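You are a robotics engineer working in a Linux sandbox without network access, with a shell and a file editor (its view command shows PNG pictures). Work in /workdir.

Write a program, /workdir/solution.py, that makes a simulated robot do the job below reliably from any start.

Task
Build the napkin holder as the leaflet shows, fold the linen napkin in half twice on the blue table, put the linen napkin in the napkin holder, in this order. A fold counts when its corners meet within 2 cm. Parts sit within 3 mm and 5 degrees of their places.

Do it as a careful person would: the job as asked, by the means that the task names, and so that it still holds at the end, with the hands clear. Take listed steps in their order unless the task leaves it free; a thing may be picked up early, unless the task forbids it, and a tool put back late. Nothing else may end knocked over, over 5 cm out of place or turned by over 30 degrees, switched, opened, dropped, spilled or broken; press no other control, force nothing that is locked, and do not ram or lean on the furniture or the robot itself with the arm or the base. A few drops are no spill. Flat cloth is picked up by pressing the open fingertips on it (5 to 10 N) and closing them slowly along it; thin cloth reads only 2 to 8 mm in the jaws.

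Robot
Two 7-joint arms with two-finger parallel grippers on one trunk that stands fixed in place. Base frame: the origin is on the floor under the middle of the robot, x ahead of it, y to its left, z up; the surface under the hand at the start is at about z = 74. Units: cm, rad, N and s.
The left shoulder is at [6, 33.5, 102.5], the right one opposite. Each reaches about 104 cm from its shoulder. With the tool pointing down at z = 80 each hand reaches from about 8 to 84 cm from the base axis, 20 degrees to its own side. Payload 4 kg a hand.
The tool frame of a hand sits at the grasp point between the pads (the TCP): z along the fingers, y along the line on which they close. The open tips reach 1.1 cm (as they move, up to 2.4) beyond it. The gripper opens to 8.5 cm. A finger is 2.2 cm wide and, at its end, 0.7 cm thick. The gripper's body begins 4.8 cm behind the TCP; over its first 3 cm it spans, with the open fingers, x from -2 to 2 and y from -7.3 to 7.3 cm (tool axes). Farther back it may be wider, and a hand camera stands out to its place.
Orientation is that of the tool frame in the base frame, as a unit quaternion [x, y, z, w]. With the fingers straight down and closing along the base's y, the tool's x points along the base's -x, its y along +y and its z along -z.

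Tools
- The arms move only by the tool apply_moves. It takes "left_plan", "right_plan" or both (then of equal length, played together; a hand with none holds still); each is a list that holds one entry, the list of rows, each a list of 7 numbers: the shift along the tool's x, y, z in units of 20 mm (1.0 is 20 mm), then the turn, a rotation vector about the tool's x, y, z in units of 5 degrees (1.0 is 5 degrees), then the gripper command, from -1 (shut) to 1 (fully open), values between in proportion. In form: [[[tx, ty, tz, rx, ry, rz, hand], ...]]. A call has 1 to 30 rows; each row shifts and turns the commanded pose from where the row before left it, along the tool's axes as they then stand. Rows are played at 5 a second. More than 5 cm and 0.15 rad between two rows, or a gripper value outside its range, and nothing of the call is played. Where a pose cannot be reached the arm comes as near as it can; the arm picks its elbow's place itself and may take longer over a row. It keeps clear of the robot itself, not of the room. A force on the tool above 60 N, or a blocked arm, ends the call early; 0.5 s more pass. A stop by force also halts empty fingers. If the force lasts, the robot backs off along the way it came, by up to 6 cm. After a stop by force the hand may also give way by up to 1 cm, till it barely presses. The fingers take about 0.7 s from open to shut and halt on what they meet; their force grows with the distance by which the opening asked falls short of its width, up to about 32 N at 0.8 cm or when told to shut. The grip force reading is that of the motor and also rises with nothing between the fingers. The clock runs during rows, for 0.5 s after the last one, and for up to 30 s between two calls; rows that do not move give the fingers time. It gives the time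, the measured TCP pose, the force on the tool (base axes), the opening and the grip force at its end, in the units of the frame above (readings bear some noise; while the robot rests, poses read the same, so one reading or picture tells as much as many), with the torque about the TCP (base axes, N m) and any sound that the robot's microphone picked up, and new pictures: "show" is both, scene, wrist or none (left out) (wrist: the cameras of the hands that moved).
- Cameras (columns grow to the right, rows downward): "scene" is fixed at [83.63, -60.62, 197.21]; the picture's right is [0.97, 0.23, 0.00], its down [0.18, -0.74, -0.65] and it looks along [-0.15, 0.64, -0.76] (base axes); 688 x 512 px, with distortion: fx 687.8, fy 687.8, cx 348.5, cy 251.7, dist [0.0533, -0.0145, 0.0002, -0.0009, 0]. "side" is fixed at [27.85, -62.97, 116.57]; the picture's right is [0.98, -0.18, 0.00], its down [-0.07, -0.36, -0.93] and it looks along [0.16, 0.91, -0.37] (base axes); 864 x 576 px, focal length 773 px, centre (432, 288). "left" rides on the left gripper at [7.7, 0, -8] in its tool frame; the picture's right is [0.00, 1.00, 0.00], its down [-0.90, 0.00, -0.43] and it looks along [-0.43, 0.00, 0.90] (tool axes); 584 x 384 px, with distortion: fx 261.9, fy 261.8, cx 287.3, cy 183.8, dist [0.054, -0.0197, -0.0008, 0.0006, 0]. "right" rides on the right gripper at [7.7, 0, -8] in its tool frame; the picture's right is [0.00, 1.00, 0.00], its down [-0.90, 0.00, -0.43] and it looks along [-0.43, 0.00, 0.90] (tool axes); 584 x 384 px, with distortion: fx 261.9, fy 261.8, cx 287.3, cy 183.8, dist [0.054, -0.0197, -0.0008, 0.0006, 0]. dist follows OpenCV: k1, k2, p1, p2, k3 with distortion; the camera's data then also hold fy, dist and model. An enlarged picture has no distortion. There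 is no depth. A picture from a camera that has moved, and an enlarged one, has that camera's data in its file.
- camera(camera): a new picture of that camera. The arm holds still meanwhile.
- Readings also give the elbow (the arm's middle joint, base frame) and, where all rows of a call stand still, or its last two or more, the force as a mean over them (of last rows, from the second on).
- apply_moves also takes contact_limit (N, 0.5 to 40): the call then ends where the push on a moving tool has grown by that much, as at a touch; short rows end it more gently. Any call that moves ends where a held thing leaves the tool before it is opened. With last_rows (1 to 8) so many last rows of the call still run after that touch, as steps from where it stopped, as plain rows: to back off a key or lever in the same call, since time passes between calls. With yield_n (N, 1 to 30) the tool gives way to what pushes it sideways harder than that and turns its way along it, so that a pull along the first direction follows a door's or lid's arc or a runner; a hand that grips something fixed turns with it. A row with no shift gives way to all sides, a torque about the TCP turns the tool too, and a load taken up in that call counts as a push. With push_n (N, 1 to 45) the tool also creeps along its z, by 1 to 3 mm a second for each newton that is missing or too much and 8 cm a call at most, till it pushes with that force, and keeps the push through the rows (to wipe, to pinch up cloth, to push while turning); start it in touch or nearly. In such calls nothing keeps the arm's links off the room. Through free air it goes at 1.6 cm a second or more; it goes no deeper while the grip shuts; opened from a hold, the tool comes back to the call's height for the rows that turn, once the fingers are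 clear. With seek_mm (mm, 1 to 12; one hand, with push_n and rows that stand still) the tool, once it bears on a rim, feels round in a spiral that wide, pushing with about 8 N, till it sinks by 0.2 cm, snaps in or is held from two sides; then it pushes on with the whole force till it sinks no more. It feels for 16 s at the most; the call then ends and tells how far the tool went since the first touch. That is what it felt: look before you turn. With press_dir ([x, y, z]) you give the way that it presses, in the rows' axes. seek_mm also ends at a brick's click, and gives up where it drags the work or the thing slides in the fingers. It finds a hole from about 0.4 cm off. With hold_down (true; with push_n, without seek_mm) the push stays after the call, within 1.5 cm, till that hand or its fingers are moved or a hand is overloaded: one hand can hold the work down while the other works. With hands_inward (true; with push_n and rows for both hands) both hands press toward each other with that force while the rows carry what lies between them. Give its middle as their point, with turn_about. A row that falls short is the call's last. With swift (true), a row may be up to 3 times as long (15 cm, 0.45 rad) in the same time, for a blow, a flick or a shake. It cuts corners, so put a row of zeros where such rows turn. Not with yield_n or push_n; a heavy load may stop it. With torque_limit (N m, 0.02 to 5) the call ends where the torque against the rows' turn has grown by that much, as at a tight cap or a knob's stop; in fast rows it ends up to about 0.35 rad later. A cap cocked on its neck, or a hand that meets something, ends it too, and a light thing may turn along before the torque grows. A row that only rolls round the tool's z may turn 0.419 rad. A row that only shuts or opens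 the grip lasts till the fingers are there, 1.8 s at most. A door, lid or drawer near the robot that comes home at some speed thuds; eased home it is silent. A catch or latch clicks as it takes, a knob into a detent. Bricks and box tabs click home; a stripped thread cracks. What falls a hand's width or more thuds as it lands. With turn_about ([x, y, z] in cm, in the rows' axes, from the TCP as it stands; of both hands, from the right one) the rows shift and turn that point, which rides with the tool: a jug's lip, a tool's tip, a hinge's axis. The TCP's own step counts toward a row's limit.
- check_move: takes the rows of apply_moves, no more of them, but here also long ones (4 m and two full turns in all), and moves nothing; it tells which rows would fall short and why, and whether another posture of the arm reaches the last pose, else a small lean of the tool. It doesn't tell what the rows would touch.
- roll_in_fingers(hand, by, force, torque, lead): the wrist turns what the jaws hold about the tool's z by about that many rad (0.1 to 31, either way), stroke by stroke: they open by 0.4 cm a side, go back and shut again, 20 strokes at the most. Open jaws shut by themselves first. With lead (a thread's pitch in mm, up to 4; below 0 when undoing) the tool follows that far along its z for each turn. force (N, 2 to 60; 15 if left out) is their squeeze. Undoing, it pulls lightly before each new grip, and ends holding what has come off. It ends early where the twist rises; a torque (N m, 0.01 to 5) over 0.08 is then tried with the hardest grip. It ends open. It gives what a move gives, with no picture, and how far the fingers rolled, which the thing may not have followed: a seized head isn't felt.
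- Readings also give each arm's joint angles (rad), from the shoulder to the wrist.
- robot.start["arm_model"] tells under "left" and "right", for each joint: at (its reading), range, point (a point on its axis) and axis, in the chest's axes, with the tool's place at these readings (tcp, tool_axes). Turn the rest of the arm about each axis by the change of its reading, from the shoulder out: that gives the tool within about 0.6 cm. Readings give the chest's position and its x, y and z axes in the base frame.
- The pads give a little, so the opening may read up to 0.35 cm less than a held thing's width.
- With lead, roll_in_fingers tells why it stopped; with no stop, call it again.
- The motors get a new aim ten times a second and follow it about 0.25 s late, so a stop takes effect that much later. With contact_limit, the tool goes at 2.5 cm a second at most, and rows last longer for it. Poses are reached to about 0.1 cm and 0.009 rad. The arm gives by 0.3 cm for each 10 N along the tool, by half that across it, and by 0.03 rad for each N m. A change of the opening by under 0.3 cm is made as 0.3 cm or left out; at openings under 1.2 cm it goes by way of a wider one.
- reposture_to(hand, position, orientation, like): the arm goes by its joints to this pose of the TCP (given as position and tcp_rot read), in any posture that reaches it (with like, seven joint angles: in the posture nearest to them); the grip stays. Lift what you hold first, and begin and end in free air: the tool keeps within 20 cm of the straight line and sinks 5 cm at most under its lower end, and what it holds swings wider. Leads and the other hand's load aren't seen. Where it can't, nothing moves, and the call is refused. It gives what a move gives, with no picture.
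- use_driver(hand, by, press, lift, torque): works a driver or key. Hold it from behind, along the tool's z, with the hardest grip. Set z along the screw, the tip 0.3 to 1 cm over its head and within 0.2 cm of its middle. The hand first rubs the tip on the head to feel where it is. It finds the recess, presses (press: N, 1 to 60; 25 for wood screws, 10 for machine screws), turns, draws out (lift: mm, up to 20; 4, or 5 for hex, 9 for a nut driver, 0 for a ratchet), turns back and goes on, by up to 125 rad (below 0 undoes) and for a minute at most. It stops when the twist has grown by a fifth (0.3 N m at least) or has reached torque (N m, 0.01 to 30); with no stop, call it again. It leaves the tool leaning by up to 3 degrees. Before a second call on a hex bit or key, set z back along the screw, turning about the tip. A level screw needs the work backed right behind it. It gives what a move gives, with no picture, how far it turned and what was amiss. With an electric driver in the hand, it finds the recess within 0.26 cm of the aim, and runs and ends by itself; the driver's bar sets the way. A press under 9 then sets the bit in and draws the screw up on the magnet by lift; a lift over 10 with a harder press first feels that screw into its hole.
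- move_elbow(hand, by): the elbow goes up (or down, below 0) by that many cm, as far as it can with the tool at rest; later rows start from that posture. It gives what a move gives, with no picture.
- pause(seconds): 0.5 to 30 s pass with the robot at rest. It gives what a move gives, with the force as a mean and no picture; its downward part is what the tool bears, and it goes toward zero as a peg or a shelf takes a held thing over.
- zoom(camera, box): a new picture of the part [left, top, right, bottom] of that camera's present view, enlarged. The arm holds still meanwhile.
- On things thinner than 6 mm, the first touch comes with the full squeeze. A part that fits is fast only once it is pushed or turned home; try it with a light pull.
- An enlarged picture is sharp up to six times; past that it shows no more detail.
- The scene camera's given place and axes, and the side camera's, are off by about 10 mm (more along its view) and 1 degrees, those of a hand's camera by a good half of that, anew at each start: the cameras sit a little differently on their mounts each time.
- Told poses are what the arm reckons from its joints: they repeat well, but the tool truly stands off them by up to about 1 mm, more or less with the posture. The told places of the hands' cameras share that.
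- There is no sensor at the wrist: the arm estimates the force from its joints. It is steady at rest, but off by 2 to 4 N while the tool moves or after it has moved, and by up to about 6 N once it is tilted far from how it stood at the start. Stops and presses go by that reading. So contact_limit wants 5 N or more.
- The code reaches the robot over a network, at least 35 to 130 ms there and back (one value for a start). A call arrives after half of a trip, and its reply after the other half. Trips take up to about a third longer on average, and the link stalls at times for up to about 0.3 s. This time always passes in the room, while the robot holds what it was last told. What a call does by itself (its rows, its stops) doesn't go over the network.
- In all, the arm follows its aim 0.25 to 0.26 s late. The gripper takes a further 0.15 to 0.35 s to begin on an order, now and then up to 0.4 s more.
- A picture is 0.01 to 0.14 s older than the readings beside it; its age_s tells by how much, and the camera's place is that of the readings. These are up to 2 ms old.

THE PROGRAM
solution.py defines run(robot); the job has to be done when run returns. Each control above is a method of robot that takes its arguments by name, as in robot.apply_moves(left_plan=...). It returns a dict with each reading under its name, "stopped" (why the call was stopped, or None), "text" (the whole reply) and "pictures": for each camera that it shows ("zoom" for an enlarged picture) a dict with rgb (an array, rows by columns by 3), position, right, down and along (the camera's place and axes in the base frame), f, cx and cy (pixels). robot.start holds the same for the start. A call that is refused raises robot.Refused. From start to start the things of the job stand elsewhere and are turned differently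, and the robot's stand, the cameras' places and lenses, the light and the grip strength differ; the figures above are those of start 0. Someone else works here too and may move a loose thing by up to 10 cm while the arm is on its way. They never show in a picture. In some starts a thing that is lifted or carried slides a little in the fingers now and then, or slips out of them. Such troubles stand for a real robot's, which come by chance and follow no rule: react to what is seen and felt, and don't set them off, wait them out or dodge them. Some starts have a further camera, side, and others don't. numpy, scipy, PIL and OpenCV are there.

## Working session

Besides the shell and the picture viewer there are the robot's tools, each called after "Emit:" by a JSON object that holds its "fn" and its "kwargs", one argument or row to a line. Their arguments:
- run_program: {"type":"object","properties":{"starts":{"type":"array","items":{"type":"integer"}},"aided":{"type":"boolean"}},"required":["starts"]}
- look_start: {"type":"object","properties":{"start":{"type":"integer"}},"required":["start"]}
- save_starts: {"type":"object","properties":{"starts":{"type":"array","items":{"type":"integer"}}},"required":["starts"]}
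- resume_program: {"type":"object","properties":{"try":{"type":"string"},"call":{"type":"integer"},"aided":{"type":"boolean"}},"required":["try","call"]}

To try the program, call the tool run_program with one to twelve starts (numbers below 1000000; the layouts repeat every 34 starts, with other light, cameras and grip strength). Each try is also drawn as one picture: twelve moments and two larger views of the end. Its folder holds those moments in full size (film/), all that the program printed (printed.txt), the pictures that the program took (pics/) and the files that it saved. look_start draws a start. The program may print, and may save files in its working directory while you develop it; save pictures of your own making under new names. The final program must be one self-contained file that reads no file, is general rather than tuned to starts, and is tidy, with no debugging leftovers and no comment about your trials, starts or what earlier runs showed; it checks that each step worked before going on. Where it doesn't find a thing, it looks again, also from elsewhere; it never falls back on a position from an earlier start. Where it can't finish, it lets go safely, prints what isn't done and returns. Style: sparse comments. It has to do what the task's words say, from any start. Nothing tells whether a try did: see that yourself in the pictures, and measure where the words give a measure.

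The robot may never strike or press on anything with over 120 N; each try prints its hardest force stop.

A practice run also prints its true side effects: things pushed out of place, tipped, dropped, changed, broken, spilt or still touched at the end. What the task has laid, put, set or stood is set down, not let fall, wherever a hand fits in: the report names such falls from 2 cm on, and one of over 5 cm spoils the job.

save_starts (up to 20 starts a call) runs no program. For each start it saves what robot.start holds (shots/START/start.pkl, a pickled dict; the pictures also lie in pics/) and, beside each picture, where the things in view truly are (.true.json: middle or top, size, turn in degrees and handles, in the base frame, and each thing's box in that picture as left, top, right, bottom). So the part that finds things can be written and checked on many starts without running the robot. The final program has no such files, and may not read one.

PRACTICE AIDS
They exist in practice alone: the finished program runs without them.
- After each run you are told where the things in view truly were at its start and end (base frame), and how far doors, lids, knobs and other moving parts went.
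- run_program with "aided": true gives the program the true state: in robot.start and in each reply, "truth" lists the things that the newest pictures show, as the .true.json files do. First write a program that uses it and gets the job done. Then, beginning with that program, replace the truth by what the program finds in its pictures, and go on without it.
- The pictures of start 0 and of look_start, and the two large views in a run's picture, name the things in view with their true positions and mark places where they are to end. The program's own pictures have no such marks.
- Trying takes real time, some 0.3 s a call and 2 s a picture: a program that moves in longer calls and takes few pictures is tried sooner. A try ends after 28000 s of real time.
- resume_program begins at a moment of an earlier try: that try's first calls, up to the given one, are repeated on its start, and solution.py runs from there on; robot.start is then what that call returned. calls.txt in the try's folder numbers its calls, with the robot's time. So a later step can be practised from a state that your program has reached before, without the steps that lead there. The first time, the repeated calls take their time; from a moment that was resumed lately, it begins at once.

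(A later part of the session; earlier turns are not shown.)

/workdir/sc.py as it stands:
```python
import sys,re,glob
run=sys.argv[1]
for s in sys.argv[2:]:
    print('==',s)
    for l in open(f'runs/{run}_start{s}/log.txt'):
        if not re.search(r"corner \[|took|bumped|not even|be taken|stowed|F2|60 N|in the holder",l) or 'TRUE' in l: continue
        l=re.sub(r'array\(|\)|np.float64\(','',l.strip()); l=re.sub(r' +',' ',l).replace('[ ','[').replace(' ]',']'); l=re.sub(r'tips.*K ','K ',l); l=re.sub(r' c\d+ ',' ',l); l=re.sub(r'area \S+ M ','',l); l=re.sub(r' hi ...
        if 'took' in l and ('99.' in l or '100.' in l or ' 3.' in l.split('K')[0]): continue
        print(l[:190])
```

Emit:
{"fn": "run_program", "kwargs": {
  "starts": [163,167,148,150,143,145,178,180,152,165,170,168],
  "aided": true
}}

```text
start 163: the program ran to its end; ended at 1092 s after 543 calls; force stops 0; side effects: none; picture: runs/074_start163/film.png
truly, at the start (base frame, cm): napkin holder middle [43.9, 13.1, 74.9], turned -117.0 degrees; corner post middle [30.8, 56.5, 76.4], turned -78.0 degrees; corner post middle [30.5, 36.5, 76.4], turned -36.0 degrees; corner post middle [33.4, 64.0, 76.4], turned 119.0 degrees; corner post middle [39.1, 60.0, 76.4], turned -13.0 degrees; side slat middle [43.2, 53.6, 75.8], turned -86.0 degrees; side slat middle [48.9, 56.4, 75.8], turned -100.0 degrees; side slat middle [57.6, 60.2, 75.8], turned -79.0 degrees; linen napkin middle [40.7, 84.2, 75.8], its own corners [[42.9, 82.4, 74.0], [49.6, 78.5, 74.6], [47.5, 84.4, 77.3], [26.2, 91.2, 74.4]], 25% lying open; blue table top [58.5, 54.0, 74.0], turned 180.0 degrees; napkin holder top [43.9, 13.1, 75.8], turned -117.0 degrees; leaflet middle [77.4, 44.5, 87.3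], turned -87.0 degrees
truly, at the end (base frame, cm): napkin holder middle [42.2, 8.1, 74.9], turned -95.0 degrees; corner post middle [55.6, 19.1, 77.0], turned -5.0 degrees; corner post middle [28.9, -2.9, 77.0], turned -6.0 degrees; corner post middle [53.2, -5.3, 77.0], turned 174.0 degrees; corner post middle [31.3, 21.4, 77.0], turned -5.0 degrees; side slat middle [43.4, 20.2, 76.7], turned -5.0 degrees; side slat middle [54.4, 6.9, 76.7], turned -95.0 degrees; side slat middle [41.0, -4.0, 76.7], turned -5.0 degrees; linen napkin middle [49.9, 45.2, 74.4], its own corners [[29.1, 55.2, 74.1], [39.8, 31.2, 75.6], [52.1, 32.8, 76.0], [56.9, 65.4, 74.3]], 67% lying open; blue table top [58.5, 54.0, 74.0], turned 180.0 degrees; napkin holder top [42.2, 8.1, 75.8], turned -95.0 degrees; leaflet middle [77.4, 44.5, 87.3], turned -87.0 degrees
truly, parts that move: radio volume knob turns from 0 (shut) to 270 (open) degrees: 0 at the start, 0 to 0 on the way, 0 at the end; radio tuning knob turns from 0 (shut) to 270 (open) degrees: 0 at the start, 0 to 0 on the way, 0 at the end
Starting over: the napkin was not carried as planned
Starting over: a pinch came up empty
Starting over: the napkin was not carried as planned
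Stopped, because the napkin did not come to lie evenly folded in the holder. Not done: folding the napkin and putting it in.

start 167: the program ran to its end; ended at 893 s after 448 calls; force stops 0; side effects: none; picture: runs/074_start167/film.png
truly, at the start (base frame, cm): napkin holder middle [47.4, 19.9, 74.9], turned -88.0 degrees; corner post middle [36.0, 55.2, 76.4], turned -133.0 degrees; corner post middle [34.8, 64.1, 76.4], turned -40.0 degrees; corner post middle [55.3, 43.4, 76.4], turned 180.0 degrees; corner post middle [43.2, 47.9, 76.4], turned -112.0 degrees; side slat middle [38.0, 69.6, 75.8], turned 4.0 degrees; side slat middle [30.0, 51.3, 75.8], turned 88.0 degrees; side slat middle [53.2, 57.2, 75.8], turned 52.0 degrees; linen napkin middle [44.7, 81.0, 76.0], its own corners [[46.5, 77.1, 74.1], [53.3, 74.0, 74.9], [51.3, 84.0, 76.3], [31.0, 84.4, 74.1]], 22% lying open; blue table top [58.5, 54.0, 74.0], turned 180.0 degrees; napkin holder top [47.4, 19.9, 75.8], turned -88.0 degrees; leaflet middle [76.6, 46.5, 87.3], turned -89.0 degrees
truly, at the end (base frame, cm): napkin holder middle [47.8, 10.8, 74.9], turned -90.0 degrees; corner post middle [60.1, -1.3, 77.0], turned -180.0 degrees; corner post middle [59.9, 23.1, 77.0], turned -90.0 degrees; corner post middle [35.6, -1.5, 77.0], turned -180.0 degrees; corner post middle [35.5, 22.9, 77.0], turned -90.0 degrees; side slat middle [47.8, -1.4, 76.7], turned 0.0 degrees; side slat middle [60.0, 10.9, 76.7], turned 90.0 degrees; side slat middle [47.8, 23.0, 76.7], turned 0.0 degrees; linen napkin middle [48.6, 11.9, 76.1], its own corners [[57.2, 20.4, 76.1], [56.6, 19.5, 77.0], [56.8, 20.2, 76.3], [57.5, 19.7, 76.3]], 25% lying open; blue table top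 [58.5, 54.0, 74.0], turned 180.0 degrees; napkin holder top [47.8, 10.8, 75.8], turned -90.0 degrees; leaflet middle [76.6, 46.5, 87.3], turned -89.0 degrees
truly, parts that move: radio volume knob turns from 0 (shut) to 270 (open) degrees: 0 at the start, 0 to 0 on the way, 0 at the end
Starting over: the napkin was not carried as planned
Starting over: the first fold is not even
Starting over: a pinch came up empty
Starting over: a pinch came up empty
The holder is built, and the napkin lies in it, folded twice.

start 148: the program ran to its end; ended at 542 s after 295 calls; force stops 0; side effects: none; picture: runs/074_start148/film.png
truly, at the start (base frame, cm): napkin holder middle [47.6, 14.2, 74.9], turned 84.0 degrees; corner post middle [58.4, 68.9, 76.4], turned -76.0 degrees; corner post middle [65.5, 52.6, 76.4], turned -76.0 degrees; corner post middle [66.9, 57.9, 76.4], turned 175.0 degrees; corner post middle [48.9, 36.3, 76.4], turned -55.0 degrees; side slat middle [39.2, 59.3, 75.8], turned -159.0 degrees; side slat middle [55.9, 47.5, 75.8], turned 81.0 degrees; side slat middle [61.6, 54.1, 75.8], turned -87.0 degrees; linen napkin middle [53.0, 80.9, 76.1], its own corners [[54.3, 78.2, 74.4], [59.9, 73.3, 74.9], [58.1, 81.4, 78.6], [42.5, 92.1, 74.3]], 24% lying open; blue table top [63.5, 54.0, 74.0], turned 180.0 degrees; napkin holder top [47.6, 14.2, 75.8], turned 84.0 degrees; leaflet middle [81.8, 40.8, 87.3], turned -95.0 degrees
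truly, at the end (base frame, cm): napkin holder middle [47.4, 9.9, 74.9], turned 89.0 degrees; corner post middle [35.4, 22.3, 77.0], turned -91.0 degrees; corner post middle [59.4, -2.5, 77.0], turned -91.0 degrees; corner post middle [59.7, 21.9, 77.0], turned 179.0 degrees; corner post middle [34.9, -2.1, 77.0], turned -91.0 degrees; side slat middle [47.5, 22.1, 76.7], turned 179.0 degrees; side slat middle [35.1, 10.1, 76.7], turned 89.0 degrees; side slat middle [47.1, -2.3, 76.7], turned 179.0 degrees; linen napkin middle [48.3, 10.6, 76.0], its own corners [[57.6, 17.9, 75.9], [57.5, 18.3, 75.9], [57.2, 18.3, 76.6], [57.1, 18.3, 76.2]], 26% lying open; blue table top [63.5, 54.0, 74.0], turned 180.0 degrees; napkin holder top [47.4, 9.9, 75.8], turned 89.0 degrees; leaflet middle [81.8, 40.8, 87.3], turned -95.0 degrees
truly, parts that move: radio volume knob turns from 0 (shut) to 270 (open) degrees: 0 at the start, 0 to 0 on the way, 0 at the end
The holder is built, and the napkin lies in it, folded twice.

start 150: the program ran to its end; ended at 964 s after 470 calls; force stops 0; side effects: none; picture: runs/074_start150/film.png
truly, at the start (base frame, cm): napkin holder middle [50.4, 13.1, 74.9], turned 101.0 degrees; corner post middle [64.2, 54.6, 76.4], turned 90.0 degrees; corner post middle [55.7, 62.3, 76.4], turned -32.0 degrees; corner post middle [46.7, 65.7, 76.4], turned 75.0 degrees; corner post middle [38.9, 40.1, 76.4], turned 161.0 degrees; side slat middle [48.1, 52.4, 75.8], turned -91.0 degrees; side slat middle [52.4, 42.9, 75.8], turned -98.0 degrees; side slat middle [58.5, 48.5, 75.8], turned -95.0 degrees; linen napkin middle [53.8, 77.5, 75.9], its own corners [[55.7, 75.2, 74.1], [63.3, 72.1, 74.3], [58.8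, 78.8, 78.6], [39.4, 83.2, 74.2]], 24% lying open; blue table top [63.5, 54.0, 74.0], turned 180.0 degrees; napkin holder top [50.4, 13.1, 75.8], turned 101.0 degrees
truly, at the end (base frame, cm): napkin holder middle [50.6, 11.6, 74.9], turned 93.0 degrees; corner post middle [62.1, 24.4, 77.0], turned 93.0 degrees; corner post middle [37.7, 23.1, 77.0], turned 4.0 degrees; corner post middle [63.4, 0.1, 77.0], turned 93.0 degrees; corner post middle [39.0, -1.3, 77.0], turned 93.0 degrees; side slat middle [38.4, 11.0, 76.7], turned -87.0 degrees; side slat middle [51.2, -0.6, 76.7], turned -177.0 degrees; side slat middle [49.9, 23.7, 76.7], turned -177.0 degrees; linen napkin middle [51.5, 12.4, 76.1], its own corners [[60.1, 20.3, 76.0], [60.1, 20.1, 76.4], [59.6, 21.2, 76.0], [59.9, 20.7, 76.0]], 26% lying open; blue table top [63.5, 54.0, 74.0], turned 180.0 degrees; napkin holder top [50.6, 11.6, 75.8], turned 93.0 degrees
truly, parts that move: radio volume knob turns from 0 (shut) to 270 (open) degrees: 0 at the start, 0 to 0 on the way, 0 at the end
Starting over: a pinch came up empty
Starting over: the napkin was not carried as planned
Starting over: the napkin was not carried as planned
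The holder is built, and the napkin lies in it, folded twice.

start 143: the program ran to its end; ended at 1139 s after 562 calls; force stops 0; side effects: none; picture: runs/074_start143/film.png
truly, at the start (base frame, cm): napkin holder middle [54.8, 13.5, 74.9], turned 81.0 degrees; corner post middle [40.2, 40.5, 76.4], turned -43.0 degrees; corner post middle [44.0, 46.9, 76.4], turned 177.0 degrees; corner post middle [45.2, 62.5, 76.4], turned 84.0 degrees; corner post middle [40.1, 53.5, 76.4], turned -38.0 degrees; side slat middle [54.4, 43.6, 75.8], turned -96.0 degrees; side slat middle [59.9, 56.3, 75.8], turned -93.0 degrees; side slat middle [45.3, 69.3, 75.8], turned -177.0 degrees; linen napkin middle [54.7, 81.0, 76.0], its own corners [[56.5, 77.1, 74.1], [63.3, 74.0, 74.9], [61.3, 84.0, 76.3], [41.0, 84.4, 74.1]], 22% lying open; blue table top [68.5, 54.0, 74.0], turned 180.0 degrees; napkin holder top [54.8, 13.5, 75.8], turned 81.0 degrees
truly, at the end (base frame, cm): napkin holder middle [54.3, 11.5, 74.9], turned 85.0 degrees; corner post middle [41.1, 0.4, 77.0], turned -5.0 degrees; corner post middle [65.5, -1.7, 77.0], turned 175.0 degrees; corner post middle [67.6, 22.5, 77.0], turned 85.0 degrees; corner post middle [43.2, 24.7, 77.0], turned -5.0 degrees; side slat middle [42.2, 12.6, 76.7], turned -95.0 degrees; side slat middle [53.3, -0.7, 76.7], turned -5.0 degrees; side slat middle [55.4, 23.6, 76.7], turned 175.0 degrees; linen napkin middle [55.2, 12.3, 76.1], its own corners [[64.4, 19.2, 76.7], [63.1, 18.1, 76.3], [64.5, 19.9, 75.9], [64.1, 18.6, 77.1]], 26% lying open; blue table top [68.5, 54.0, 74.0], turned 180.0 degrees; napkin holder top [54.3, 11.5, 75.8], turned 85.0 degrees; leaflet middle [86.6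, 51.1, 87.3], turned -80.0 degrees
truly, parts that move: radio volume knob turns from 0 (shut) to 270 (open) degrees: 0 at the start, 0 to 0 on the way, 0 at the end
The holder is built, and the napkin lies in it, folded twice.

start 145: the program ran to its end; ended at 538 s after 288 calls; force stops 0; side effects: none; picture: runs/074_start145/film.png
truly, at the start (base frame, cm): napkin holder middle [51.3, 14.3, 74.9], turned -86.0 degrees; corner post middle [53.4, 65.8, 76.4], turned -126.0 degrees; corner post middle [61.0, 38.8, 76.4], turned -100.0 degrees; corner post middle [55.8, 39.5, 76.4], turned -35.0 degrees; corner post middle [41.5, 55.5, 76.4], turned 61.0 degrees; side slat middle [55.1, 53.9, 75.8], turned -2.0 degrees; side slat middle [59.9, 34.0, 75.8], turned 179.0 degrees; side slat middle [58.8, 46.2, 75.8], turned -16.0 degrees; linen napkin middle [53.6, 87.6, 76.1], its own corners [[55.6, 84.3, 74.1], [63.0, 84.3, 74.7], [58.3, 90.6, 78.7], [38.9, 92.5, 74.1]], 25% lying open; blue table top [68.5, 54.0, 74.0], turned 180.0 degrees; napkin holder top [51.3, 14.3, 75.8], turned -86.0 degrees; leaflet middle [85.4, 52.2, 87.3], turned -89.0 degrees
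truly, at the end (base frame, cm): napkin holder middle [51.7, 11.2, 74.9], turned -88.0 degrees; corner post middle [64.3, -0.5, 77.0], turned -178.0 degrees; corner post middle [39.9, -1.4, 77.0], turned -88.0 degrees; corner post middle [63.4, 23.9, 77.0], turned 2.0 degrees; corner post middle [39.1, 23.0, 77.0], turned 92.0 degrees; side slat middle [51.2, 23.4, 76.7], turned 2.0 degrees; side slat middle [52.1, -0.9, 76.7], turned -178.0 degrees; side slat middle [63.8, 11.7, 76.7], turned -88.0 degrees; linen napkin middle [53.1, 13.0, 76.4], its own corners [[60.6, 20.3, 78.2], [61.6, 20.6, 76.5], [61.7, 20.1, 76.9], [61.0, 20.6, 77.5]], 25% lying open; blue table top [68.5, 54.0, 74.0], turned 180.0 degrees; napkin holder top [51.7, 11.2, 75.8], turned -88.0 degrees; leaflet middle [85.4, 52.2, 87.3], turned -89.0 degrees
The holder is built, and the napkin lies in it, folded twice.

start 178: the program ran to its end; ended at 881 s after 427 calls; force stops 0; side effects: none; picture: runs/074_start178/film.png
truly, at the start (base frame, cm): napkin holder middle [45.4, 16.2, 74.9], turned -85.0 degrees; corner post middle [46.0, 58.2, 76.4], turned -2.0 degrees; corner post middle [39.3, 68.2, 76.4], turned -81.0 degrees; corner post middle [66.4, 44.1, 76.4], turned 26.0 degrees; corner post middle [50.2, 41.3, 76.4], turned 151.0 degrees; side slat middle [38.1, 52.2, 75.8], turned -81.0 degrees; side slat middle [56.2, 46.8, 75.8], turned -81.0 degrees; side slat middle [61.6, 48.2, 75.8], turned -94.0 degrees; linen napkin middle [46.9, 74.8, 76.0], its own corners [[49.3, 72.6, 74.3], [56.0, 71.7, 74.9], [52.5, 61.8, 74.1], [31.3, 79.6, 74.2]], 31% lying open; blue table top [63.5, 49.0, 74.0], turned 180.0 degrees; napkin holder top [45.4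, 16.2, 75.8], turned -85.0 degrees
truly, at the end (base frame, cm): napkin holder middle [45.4, 5.7, 74.9], turned -89.0 degrees; corner post middle [33.4, -6.7, 77.0], turned 1.0 degrees; corner post middle [57.4, 18.1, 77.0], turned -89.0 degrees; corner post middle [33.1, 17.7, 77.0], turned 1.0 degrees; corner post middle [57.8, -6.3, 77.0], turned -179.0 degrees; side slat middle [57.6, 5.9, 76.7], turned -89.0 degrees; side slat middle [45.3, 17.8, 76.7], turned 1.0 degrees; side slat middle [45.6, -6.5, 76.7], turned -179.0 degrees; linen napkin middle [46.3, 6.0, 76.1], its own corners [[54.7, 14.0, 76.4], [55.4, 14.2, 75.9], [55.0, 14.3, 76.0], [54.7, 13.8, 76.1]], 26% lying open; blue table top [63.5, 49.0, 74.0], turned 180.0 degrees; napkin holder top [45.4, 5.7, 75.8], turned -89.0 degrees; leaflet middle [82.5, 48.7, 87.3], turned -85.0 degrees
Starting over: the first fold is not even
The holder is built, and the napkin lies in it, folded twice.

start 180: the program ran to its end; ended at 665 s after 347 calls; force stops 0; side effects: none; picture: runs/074_start180/film.png
truly, at the start (base frame, cm): napkin holder middle [49.3, 13.2, 74.9], turned 89.0 degrees; corner post middle [46.1, 67.0, 76.4], turned -97.0 degrees; corner post middle [34.1, 41.8, 76.4], turned 1.0 degrees; corner post middle [35.6, 50.3, 76.4], turned -3.0 degrees; corner post middle [37.5, 33.6, 76.4], turned -18.0 degrees; side slat middle [50.9, 51.6, 75.8], turned -86.0 degrees; side slat middle [57.3, 47.9, 75.8], turned -87.0 degrees; side slat middle [46.2, 47.9, 75.8], turned -85.0 degrees; linen napkin middle [46.4, 79.3, 76.3], its own corners [[46.8, 76.6, 74.1], [53.4, 72.3, 74.4], [54.9, 74.7, 78.4], [37.2, 91.4, 74.3]], 20% lying open; blue table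 top [63.5, 49.0, 74.0], turned 180.0 degrees; napkin holder top [49.3, 13.2, 75.8], turned 89.0 degrees
truly, at the end (base frame, cm): napkin holder middle [49.3, 5.5, 74.9], turned 90.0 degrees; corner post middle [37.1, 17.7, 77.0], turned -90.0 degrees; corner post middle [61.6, -6.6, 77.0], turned 0.0 degrees; corner post middle [61.4, 17.8, 77.0], turned 0.0 degrees; corner post middle [37.1, -6.7, 77.0], turned 0.0 degrees; side slat middle [49.3, -6.7, 76.7], turned 0.0 degrees; side slat middle [37.1, 5.5, 76.7], turned -90.0 degrees; side slat middle [49.2, 17.7, 76.7], turned 0.0 degrees; linen napkin middle [49.7, 6.7, 76.1], its own corners [[58.4, 13.8, 76.2], [58.6, 13.6, 76.1], [58.5, 14.9, 76.0], [58.7, 15.0, 75.9]], 26% lying open; blue table top [63.5, 49.0, 74.0], turned 180.0 degrees; napkin holder top [49.3, 5.5, 75.8], turned 90.0 degrees; leaflet middle [79.0, 36.1, 87.3], turned -88.0 degrees
truly, parts that move: radio volume knob turns from 0 (shut) to 270 (open) degrees: 0 at the start, 0 to 0 on the way, 0 at the end
The holder is built, and the napkin lies in it, folded twice.

start 152: the program ran to its end; ended at 915 s after 446 calls; force stops 0; side effects: none; picture: runs/074_start152/film.png
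truly, at the start (base frame, cm): napkin holder middle [49.5, 8.9, 74.9], turned 158.0 degrees; corner post middle [54.8, 35.9, 76.4], turned -135.0 degrees; corner post middle [39.3, 55.0, 76.4], turned -9.0 degrees; corner post middle [59.2, 30.1, 76.4], turned 111.0 degrees; corner post middle [56.0, 42.9, 76.4], turned -124.0 degrees; side slat middle [51.5, 54.1, 75.8], turned -133.0 degrees; side slat middle [36.5, 39.3, 75.8], turned -111.0 degrees; side slat middle [61.5, 47.0, 75.8], turned -89.0 degrees; linen napkin middle [50.5, 72.8, 75.8], its own corners [[52.6, 70.7, 75.1], [58.5, 66.8, 74.6], [49.1, 65.2, 74.1], [37.3, 81.3, 74.2]], 27% lying open; blue table top [63.5, 49.0, 74.0], turned 180.0 degrees; napkin holder top [49.5, 8.9, 75.8], turned 158.0 degrees; leaflet middle [80.0, 52.1, 87.3], turned -91.0 degrees
truly, at the end (base frame, cm): napkin holder middle [48.0, 4.5, 74.9], turned 176.0 degrees; corner post middle [35.0, -6.8, 77.0], turned -94.0 degrees; corner post middle [36.8, 17.6, 77.0], turned -4.0 degrees; corner post middle [59.3, -8.5, 77.0], turned 86.0 degrees; corner post middle [61.1, 15.8, 77.0], turned -94.0 degrees; side slat middle [35.9, 5.4, 76.7], turned -94.0 degrees; side slat middle [60.2, 3.7, 76.7], turned -94.0 degrees; side slat middle [47.1, -7.7, 76.7], turned -4.0 degrees; linen napkin middle [48.7, 6.0, 76.1], its own corners [[57.2, 13.4, 77.7], [57.6, 13.0, 78.1], [57.5, 13.0, 78.2], [55.9, 10.8, 76.2]], 25% lying open; blue table top [63.5, 49.0, 74.0], turned 180.0 degrees; napkin holder top [48.0, 4.5, 75.8], turned 176.0 degrees; leaflet middle [80.0, 52.1, 87.3], turned -91.0 degrees
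truly, parts that move: radio volume knob turns from 0 (shut) to 270 (open) degrees: 0 at the start, 0 to 0 on the way, 0 at the end
Starting over: the napkin's corners do not meet
The holder is built, and the napkin lies in it, folded twice.

start 165: the program ran to its end; ended at 563 s after 288 calls; force stops 0; side effects: none; picture: runs/074_start165/film.png
truly, at the start (base frame, cm): napkin holder middle [48.6, 16.3, 74.9], turned -88.0 degrees; corner post middle [39.7, 36.4, 76.4], turned 44.0 degrees; corner post middle [41.4, 56.9, 76.4], turned 11.0 degrees; corner post middle [44.0, 49.6, 76.4], turned 15.0 degrees; corner post middle [37.6, 51.1, 76.4], turned 47.0 degrees; side slat middle [50.8, 43.2, 75.8], turned -80.0 degrees; side slat middle [57.7, 46.8, 75.8], turned -81.0 degrees; side slat middle [64.0, 47.8, 75.8], turned -93.0 degrees; linen napkin middle [45.7, 75.9, 75.8], its own corners [[47.5, 73.3, 74.2], [54.6, 71.8, 75.0], [43.6, 68.2, 74.1], [32.1, 80.5, 74.4]], 26% lying open; blue table top [63.5, 49.0, 74.0], turned 180.0 degrees; napkin holder top [48.6, 16.3, 75.8], turned -88.0 degrees
truly, at the end (base frame, cm): napkin holder middle [48.3, 5.1, 74.9], turned -89.0 degrees; corner post middle [60.7, -6.9, 77.0], turned 91.0 degrees; corner post middle [36.2, -7.2, 77.0], turned 1.0 degrees; corner post middle [36.0, 17.2, 77.0], turned 1.0 degrees; corner post middle [60.4, 17.5, 77.0], turned 91.0 degrees; side slat middle [48.5, -7.0, 76.7], turned 1.0 degrees; side slat middle [48.2, 17.3, 76.7], turned 1.0 degrees; side slat middle [60.5, 5.3, 76.7], turned -89.0 degrees; linen napkin middle [49.0, 6.7, 76.1], its own corners [[57.9, 13.8, 76.0], [56.6, 12.0, 76.9], [57.8, 15.5, 75.9], [57.2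, 15.7, 76.0]], 27% lying open; blue table top [63.5, 49.0, 74.0], turned 180.0 degrees; napkin holder top [48.3, 5.1, 75.8], turned -89.0 degrees; leaflet middle [80.0, 31.2, 87.3], turned -85.0 degrees
truly, parts that move: radio volume knob turns from 0 (shut) to 270 (open) degrees: 0 at the start, 0 to 0 on the way, 0 at the end
The holder is built, and the napkin lies in it, folded twice.

start 170: the program ran to its end; ended at 574 s after 290 calls; force stops 0; side effects: none; picture: runs/074_start170/film.png
truly, at the start (base frame, cm): napkin holder middle [56.6, 6.3, 74.9], turned -6.0 degrees; corner post middle [38.2, 51.1, 76.4], turned 84.0 degrees; corner post middle [47.1, 35.6, 76.4], turned -125.0 degrees; corner post middle [53.5, 60.1, 76.4], turned 125.0 degrees; corner post middle [42.2, 47.5, 76.4], turned -111.0 degrees; side slat middle [56.8, 28.4, 75.8], turned -163.0 degrees; side slat middle [47.7, 41.4, 75.8], turned 179.0 degrees; side slat middle [65.4, 47.4, 75.8], turned -89.0 degrees; linen napkin middle [57.0, 71.2, 76.2], its own corners [[57.9, 68.5, 74.6], [64.5, 63.5, 74.9], [65.4, 71.6, 77.6], [42.3, 77.5, 74.2]], 24% lying open; blue table top [68.5, 49.0, 74.0], turned 180.0 degrees; napkin holder top [56.6, 6.3, 75.8], turned -6.0 degrees
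truly, at the end (base frame, cm): napkin holder middle [56.4, 6.5, 74.9], turned -7.0 degrees; corner post middle [42.9, -4.3, 77.0], turned 84.0 degrees; corner post middle [45.6, 20.0, 77.0], turned -96.0 degrees; corner post middle [67.2, -7.0, 77.0], turned 84.0 degrees; corner post middle [69.9, 17.2, 77.0], turned -96.0 degrees; side slat middle [68.5, 5.1, 76.7], turned -97.0 degrees; side slat middle [57.8, 18.6, 76.7], turned 173.0 degrees; side slat middle [44.3, 7.9, 76.7], turned -97.0 degrees; linen napkin middle [57.4, 7.6, 76.0], its own corners [[66.5, 14.5, 76.3], [67.3, 14.5, 75.9], [67.2, 14.5, 76.0], [66.8, 14.4, 76.1]], 26% lying open; blue table top [68.5, 49.0, 74.0], turned 180.0 degrees; napkin holder top [56.4, 6.5, 75.8], turned -7.0 degrees; leaflet middle [82.6, 46.7, 87.3], turned -85.0 degrees
truly, parts that move: radio volume knob turns from 0 (shut) to 270 (open) degrees: 0 at the start, 0 to 0 on the way, 0 at the end; radio tuning knob turns from 0 (shut) to 270 (open) degrees: 0 at the start, 0 to 0 on the way, 0 at the end
The holder is built, and the napkin lies in it, folded twice.

start 168: the program ran to its end; ended at 1017 s after 498 calls; force stops 0; side effects: none; picture: runs/074_start168/film.png
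truly, at the start (base frame, cm): napkin holder middle [55.1, 9.1, 74.9], turned 15.0 degrees; corner post middle [45.9, 42.2, 76.4], turned 120.0 degrees; corner post middle [60.3, 40.8, 76.4], turned -67.0 degrees; corner post middle [57.3, 45.7, 76.4], turned 23.0 degrees; corner post middle [42.2, 53.4, 76.4], turned -117.0 degrees; side slat middle [36.2, 55.8, 75.8], turned 92.0 degrees; side slat middle [55.9, 33.1, 75.8], turned -176.0 degrees; side slat middle [70.5, 46.7, 75.8], turned -83.0 degrees; linen napkin middle [56.4, 73.7, 75.8], its own corners [[56.8, 71.7, 74.1], [62.5, 64.9, 74.6], [54.7, 67.5, 74.7], [45.9, 85.0, 74.4]], 24% lying open; blue table top [68.5, 49.0, 74.0], turned 180.0 degrees; napkin holder top [55.1, 9.1, 75.8], turned 15.0 degrees
truly, at the end (base frame, cm): napkin holder middle [55.2, 6.8, 74.9], turned 5.0 degrees; corner post middle [66.3, 20.0, 77.0], turned 95.0 degrees; corner post middle [68.4, -4.3, 77.0], turned -85.0 degrees; corner post middle [44.1, -6.4, 77.0], turned 5.0 degrees; corner post middle [42.0, 18.0, 77.0], turned -85.0 degrees; side slat middle [43.0, 5.8, 76.7], turned 95.0 degrees; side slat middle [54.1, 19.0, 76.7], turned -175.0 degrees; side slat middle [67.3, 7.9, 76.7], turned -85.0 degrees; linen napkin middle [56.6, 44.1, 74.1], its own corners [[71.2, 62.6, 75.3], [37.9, 59.6, 75.5], [41.7, 25.0, 74.1], [76.3, 28.7, 74.4]], 95% lying open; blue table top [68.5, 49.0, 74.0], turned 180.0 degrees; napkin holder top [55.2, 6.8, 75.8], turned 5.0 degrees; leaflet middle [86.5, 29.7, 87.3], turned -84.0 degrees
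truly, parts that move: radio volume knob turns from 0 (shut) to 270 (open) degrees: 0 at the start, 0 to 0 on the way, 0 at the end
Starting over: the first fold is not even
Starting over: the napkin's corners do not meet
Starting over: a pinch came up empty
Stopped, because the napkin did not come to lie evenly folded in the holder. Not done: folding the napkin and putting it in.
```

```bash
cd /workdir; ls; wc -l src/*.py; cat mk.sh; cat exp_full.py
```

```text
__pycache__
crop.py
crops.py
drops.py
e1.py
e2.py
e3.py
e4.py
e5.py
e6.py
ed.py
exp.py
exp_047.py
exp_cycle.py
exp_drop.py
exp_ear.py
exp_ear2.py
exp_f2.py
exp_full.py
exp_reach.py
exp_scoop.py
exp_tuft.py
explib.py
f1.pkl
f1b.pkl
f1im.pkl
fold_047.py
fold_old.py
keep.py
last.py
lib.py
log.txt
mk.sh
mock.py
mont.py
pics
posts.pkl
res.py
rl.py
rooms.pkl
runs
sc.py
seen.py
shots
solution.py
spairs.py
src
src_bak_059
src_bak_060
src_bak_061
src_bak_062
src_bak_065
src_bak_071
src_bak_074
start0
states.pkl
sumry.py
t1.py
t10.py
t11.py
t12.py
t13.py
t14.py
t15.py
t16.py
t17.py
t18.py
t19.py
t2.py
t20.py
t21.py
t22.py
t23.py
t24.py
t25.py
t26.py
t27.py
t28.py
t29.py
t3.py
t30.py
t31.py
t32.py
t33.py
t34.py
t35.py
t36.py
t37.py
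t38.py
t39.py
t4.py
t40.py
t5.py
t6.py
t7.py
t8.py
t9.py
tl.py
undef.py
v
   219 src/base.py
   490 src/build.py
   146 src/cloth.py
   102 src/dbg.py
   606 src/fold.py
   254 src/parts.py
    44 src/stray.py
   110 src/vision.py
  1971 total
cat src/base.py src/vision.py src/parts.py src/stray.py src/build.py src/cloth.py src/fold.py src/dbg.py "$@" > solution.py; python3 -m py_compile solution.py

_run = run
def run(robot):
    global PATIENCE
    PATIENCE = 1000
    log(time.ctime())
    try: _run(robot)
    except Exception: log(traceback.format_exc())
    log('DONE', time.ctime())
_lay = Folder.lay_out
def lay_out(self):
    _lay(self); log('lane', self.lane, self.near, self.base.centre, round(wrap(self.base.yaw, QUARTER), 2), time.ctime())
Folder.lay_out = lay_out
```

```bash
cd /workdir; python3 sc.py 074 143 145 152 165
```

```text
== 143
[1010s v97] corner [31.27 49.95] [66.77 49.95] 17.7 [3.32 3.32]
[1029s v98] took w 0.2 0.2 K [[33.1,48.9,75.7],[31.2,49.2,75.9],[66.5,50.2,74.1],[66.8,50.2,74.2]] top 76.5
[1037s v99] took w 0.2 0.2 K [[65.1,48.8,75.6],[67.2,49.6,76.4],[66.5,50.2,74.1],[66.7,50.2,74.1]] top 78.6
[1054s v101] seen [59.12 41.09] a 0.02 size 18.53 18.46 notch [0.67 0.73 1.08 0.32] F2 max 2.6 x [-1.3 1.2 -0. 0.2] y [-0.3 -0. 0.2 0.2] z [74.3 75.1 74.1 74.1] top 76.5
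[1077s v103] seen [48.75 40.23] a -0.03 size 18.73 18.80 notch [0.88 0.94 0.9 0.44] F2 max 2.5 x [0.4 -0. -0.2 -0.1] y [-1.3 1.1 -0.1 0.2] z [74.3 75. 74.1 74.1] top 76.3
[1092s v104] seen [42.42 40.4] a 0.00 size 14.25 18.60 notch [0.22 0.87 0.21 0.36] F2 max 2.6 x [0.3 -0.5 0.3 -0.1] y [-1.2 1.1 -0.1 0.2] z [73.7 74.7 72.6 73.2] top 76.1
[1092s v104] corner [30.72 49.35] [48.85 49.37] 18.0 [3.87 3.87]
[1112s v105] took w 0.29 0.44 K [[33.0,47.3,75.4],[32.5,49.4,76.3],[32.3,48.2,75.6],[32.4,48.6,75.9]] top 76.8
[1123s v107] took w 0.33 0.48 K [[62.2,17.4,77.8],[62.2,18.3,80.1],[63.2,17.2,78.9],[62.9,17.6,79.5]] top 80.1
[1137s v108] stowed area 0.244 size 18.22 17.98 off [0.67 0.58] out 9.7 F2 max 2.3 x [-0.9 0.5 0.1 0.4] y [-0.8 0.9 -0.3 0.2] z [76.3 75.9 77.1 76.7] top 77.3
== 145
[413s v42] corner [31.12 50.18] [66.62 50.58] 17.25 [3.47 3.28]
[432s v43] took w 0.21 0.21 K [[32.3,50.3,76.0],[32.0,50.2,76.0],[66.7,49.9,74.1],[66.8,50.4,74.1]] top 76.6
[440s v44] took w 0.24 0.21 K [[65.0,50.6,76.3],[65.9,50.6,76.4],[66.6,49.9,74.1],[66.8,50.4,74.1]] top 78.7
[457s v46] seen [58.89 41.75] a 0.07 size 18.51 18.82 notch [0.73 0.48 0.86 0.46] F2 max 1.5 x [-0.5 0.1 0.1 0.2] y [0.4 0.4 -0.8 -0.2] z [74.4 75. 74.1 74.2] top 75.6
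[479s v48] seen [49. 41.32] a -0.03 size 18.64 18.64 notch [0.72 0.75 0.68 0.49] F2 max 1.4 x [-0.5 -0.4 0.8 0.2] y [-0.4 0.2 0. 0.2] z [74.2 74.6 74.1 74.2] top 75.5
[494s v49] seen [42.26 41.3] a 0.00 size 13.95 18.60 notch [0.35 0.7 0.36 0.47] F2 max 1.7 x [-0.4 -0.7 0.9 0.1] y [-0.3 0.2 -0.1 0.1] z [73.3 73.6 73.1 73.6] top 75.5
[494s v49] corner [30.75 50.1] [48.79 50.4] 17.7 [3.84 3.84]
[512s v50] took w 0.33 0.45 K [[31.3,49.5,76.0],[31.2,49.8,76.2],[32.5,49.6,75.8],[32.1,49.8,76.0]] top 76.7
[524s v52] took w 0.36 0.45 K [[60.0,18.5,79.8],[59.8,18.8,80.2],[59.1,18.7,79.6],[59.2,18.9,80.0]] top 80.2
[537s v53] stowed area 0.234 size 18.94 17.31 off [0.93 1.49] out 11.0 F2 max 2.0 x [0.5 0.4 -0.6 -0.2] y [-0.3 0.2 -0.1 0.2] z [76.9 76.5 78.2 77.5] top 78.2
== 152
[468s v44] corner [25.97 41.93] [61.47 42.33] 17.7 [3.64 3.44]
[487s v45] took w 0.19 0.19 K [[27.4,41.8,76.1],[26.7,41.6,76.0],[61.6,42.6,74.1],[61.9,42.3,74.1]] top 76.1
[494s v46] took w 0.19 0.19 K [[60.0,42.2,76.3],[61.3,42.1,76.3],[61.6,42.7,74.1],[61.9,42.5,74.1]] top 78.4
[511s v48] seen [53.41 33.4] a 0.04 size 18.11 18.34 notch [0.56 0.34 0.7 0.56] F2 max 1.0 x [-0.6 0.2 0.1 0.4] y [0.1 -0.1 0.1 -0.] z [74.3 74.9 74.1 74.1] top 75.6
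[534s v50] seen [43.56 33.52] a -0.09 size 18.22 17.89 notch [1.44 0.68 0.48 0.42] F2 max 1.0 x [-0.2 0.1 -0.1 0.1] y [-0.5 0.1 0. 0.4] z [74.3 75. 74.1 74.1] top 76.3
[788s v72] corner [26.43 42.37] [61.92 41.96] 17.25 [3.19 3.38]
[808s v73] took w 0.19 0.19 K [[27.6,42.5,76.0],[30.5,40.9,75.6],[61.8,42.3,74.2],[61.7,42.5,74.3]] top 76.5
[814s v74] took w 0.19 0.19 K [[60.6,41.9,76.4],[58.6,40.5,75.0],[61.7,42.4,74.3],[61.7,42.6,74.4]] top 78.9
[831s v76] seen [53.75 33.15] a 0.03 size 18.24 18.34 notch [0.85 0.53 0.76 0.37] F2 max 3.0 x [0.7 -2. 0.7 0.7] y [0.2 -0.8 0.3 0.4] z [74.5 74.6 74.2 74.3] top 75.6
[854s v78] seen [43.37 32.73] a -0.04 size 18.62 18.03 notch [1.18 0.47 0.83 0.56] F2 max 2.9 x [-0.1 0.6 -0.1 -0.4] y [0.7 -2. 0.7 0.7] z [74.4 74.5 74.2 74.3] top 75.7
[869s v79] seen [37.29 32.82] a 0.00 size 14.25 17.85 notch [0.22 0.28 0.36 0.46] F2 max 2.9 x [-0.2 0.7 -0.2 -0.4] y [0.7 -2. 0.6 0.6] z [74.1 74.4 73.7 73.8] top 75.7
[869s v79] corner [26. 41.4] [44.02 41.55] 17.1 [3.61 3.61]
[888s v80] took w 0.32 0.51 K [[27.8,41.8,76.4],[28.3,39.1,75.3],[27.6,41.6,76.2],[27.5,41.6,76.3]] top 76.7
[901s v82] took w 0.32 0.35 K [[55.6,11.8,80.0],[55.5,10.8,77.2],[56.2,11.3,80.0],[56.2,11.4,80.0]] top 80.0
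[914s v83] stowed area 0.243 size 18.14 18.02 off [0.46 1.29] out 10.3 F2 max 3.4 x [0.2 -1.1 0.5 0.6] y [0.8 -1.8 0.4 0.4] z [77.7 76.2 78.2 78.1] top 78.2
== 165
[437s v42] corner [26.35 42.43] [61.84 41.64] 17.7 [3.15 3.55]
[455s v43] took w 0.2 0.2 K [[27.6,41.9,75.9],[26.5,41.9,75.9],[60.0,40.5,74.0],[62.2,42.1,74.1]] top 76.4
[463s v44] took w 0.2 0.2 K [[60.4,41.2,76.0],[62.1,41.3,76.1],[59.7,40.6,74.0],[61.7,42.4,74.1]] top 78.7
[479s v46] seen [54.26 32.56] a 0.05 size 17.63 18.64 notch [0.51 0.36 1.08 0.76] F2 max 3.2 x [-0.3 1.3 -1.5 0.4] y [0. 0.3 -1.1 0.7] z [74.5 74.4 74. 74.1] top 76.7
[503s v48] seen [43.43 31.98] a -0.03 size 18.32 17.87 notch [0.46 0.87 0.48 0.68] F2 max 3.2 x [-0. -0.4 1. -0.5] y [-0.1 1.3 -1.6 0.5] z [74.5 74.2 74. 74.1] top 76.6
[518s v49] seen [37.1 32.] a 0.00 size 14.09 17.70 notch [0.08 0.89 0.08 0.64] F2 max 3.6 x [0. -0.5 1. -0.6] y [0.4 1. -1.6 0.1] z [74.3 74.5 72.6 73.3] top 76.6
[518s v49] corner [25.68 40.65] [43.4 40.42] 17.4 [3.82 3.82]
[536s v50] took w 0.36 0.4 K [[27.3,41.3,76.4],[26.7,41.4,76.7],[27.8,38.0,75.1],[26.3,39.9,75.9]] top 76.7
[548s v52] took w 0.4 0.44 K [[54.9,13.2,80.5],[55.4,13.1,80.6],[55.6,11.6,77.5],[56.4,12.1,79.6]] top 80.6
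[561s v53] stowed area 0.261 size 18.12 18.93 off [0.61 1.52] out 11.1 F2 max 3.9 x [-0.2 0.4 -0.8 0.5] y [1.4 1.2 -2.2 -0.4] z [76. 75.9 76.9 76.] top 77.4
```

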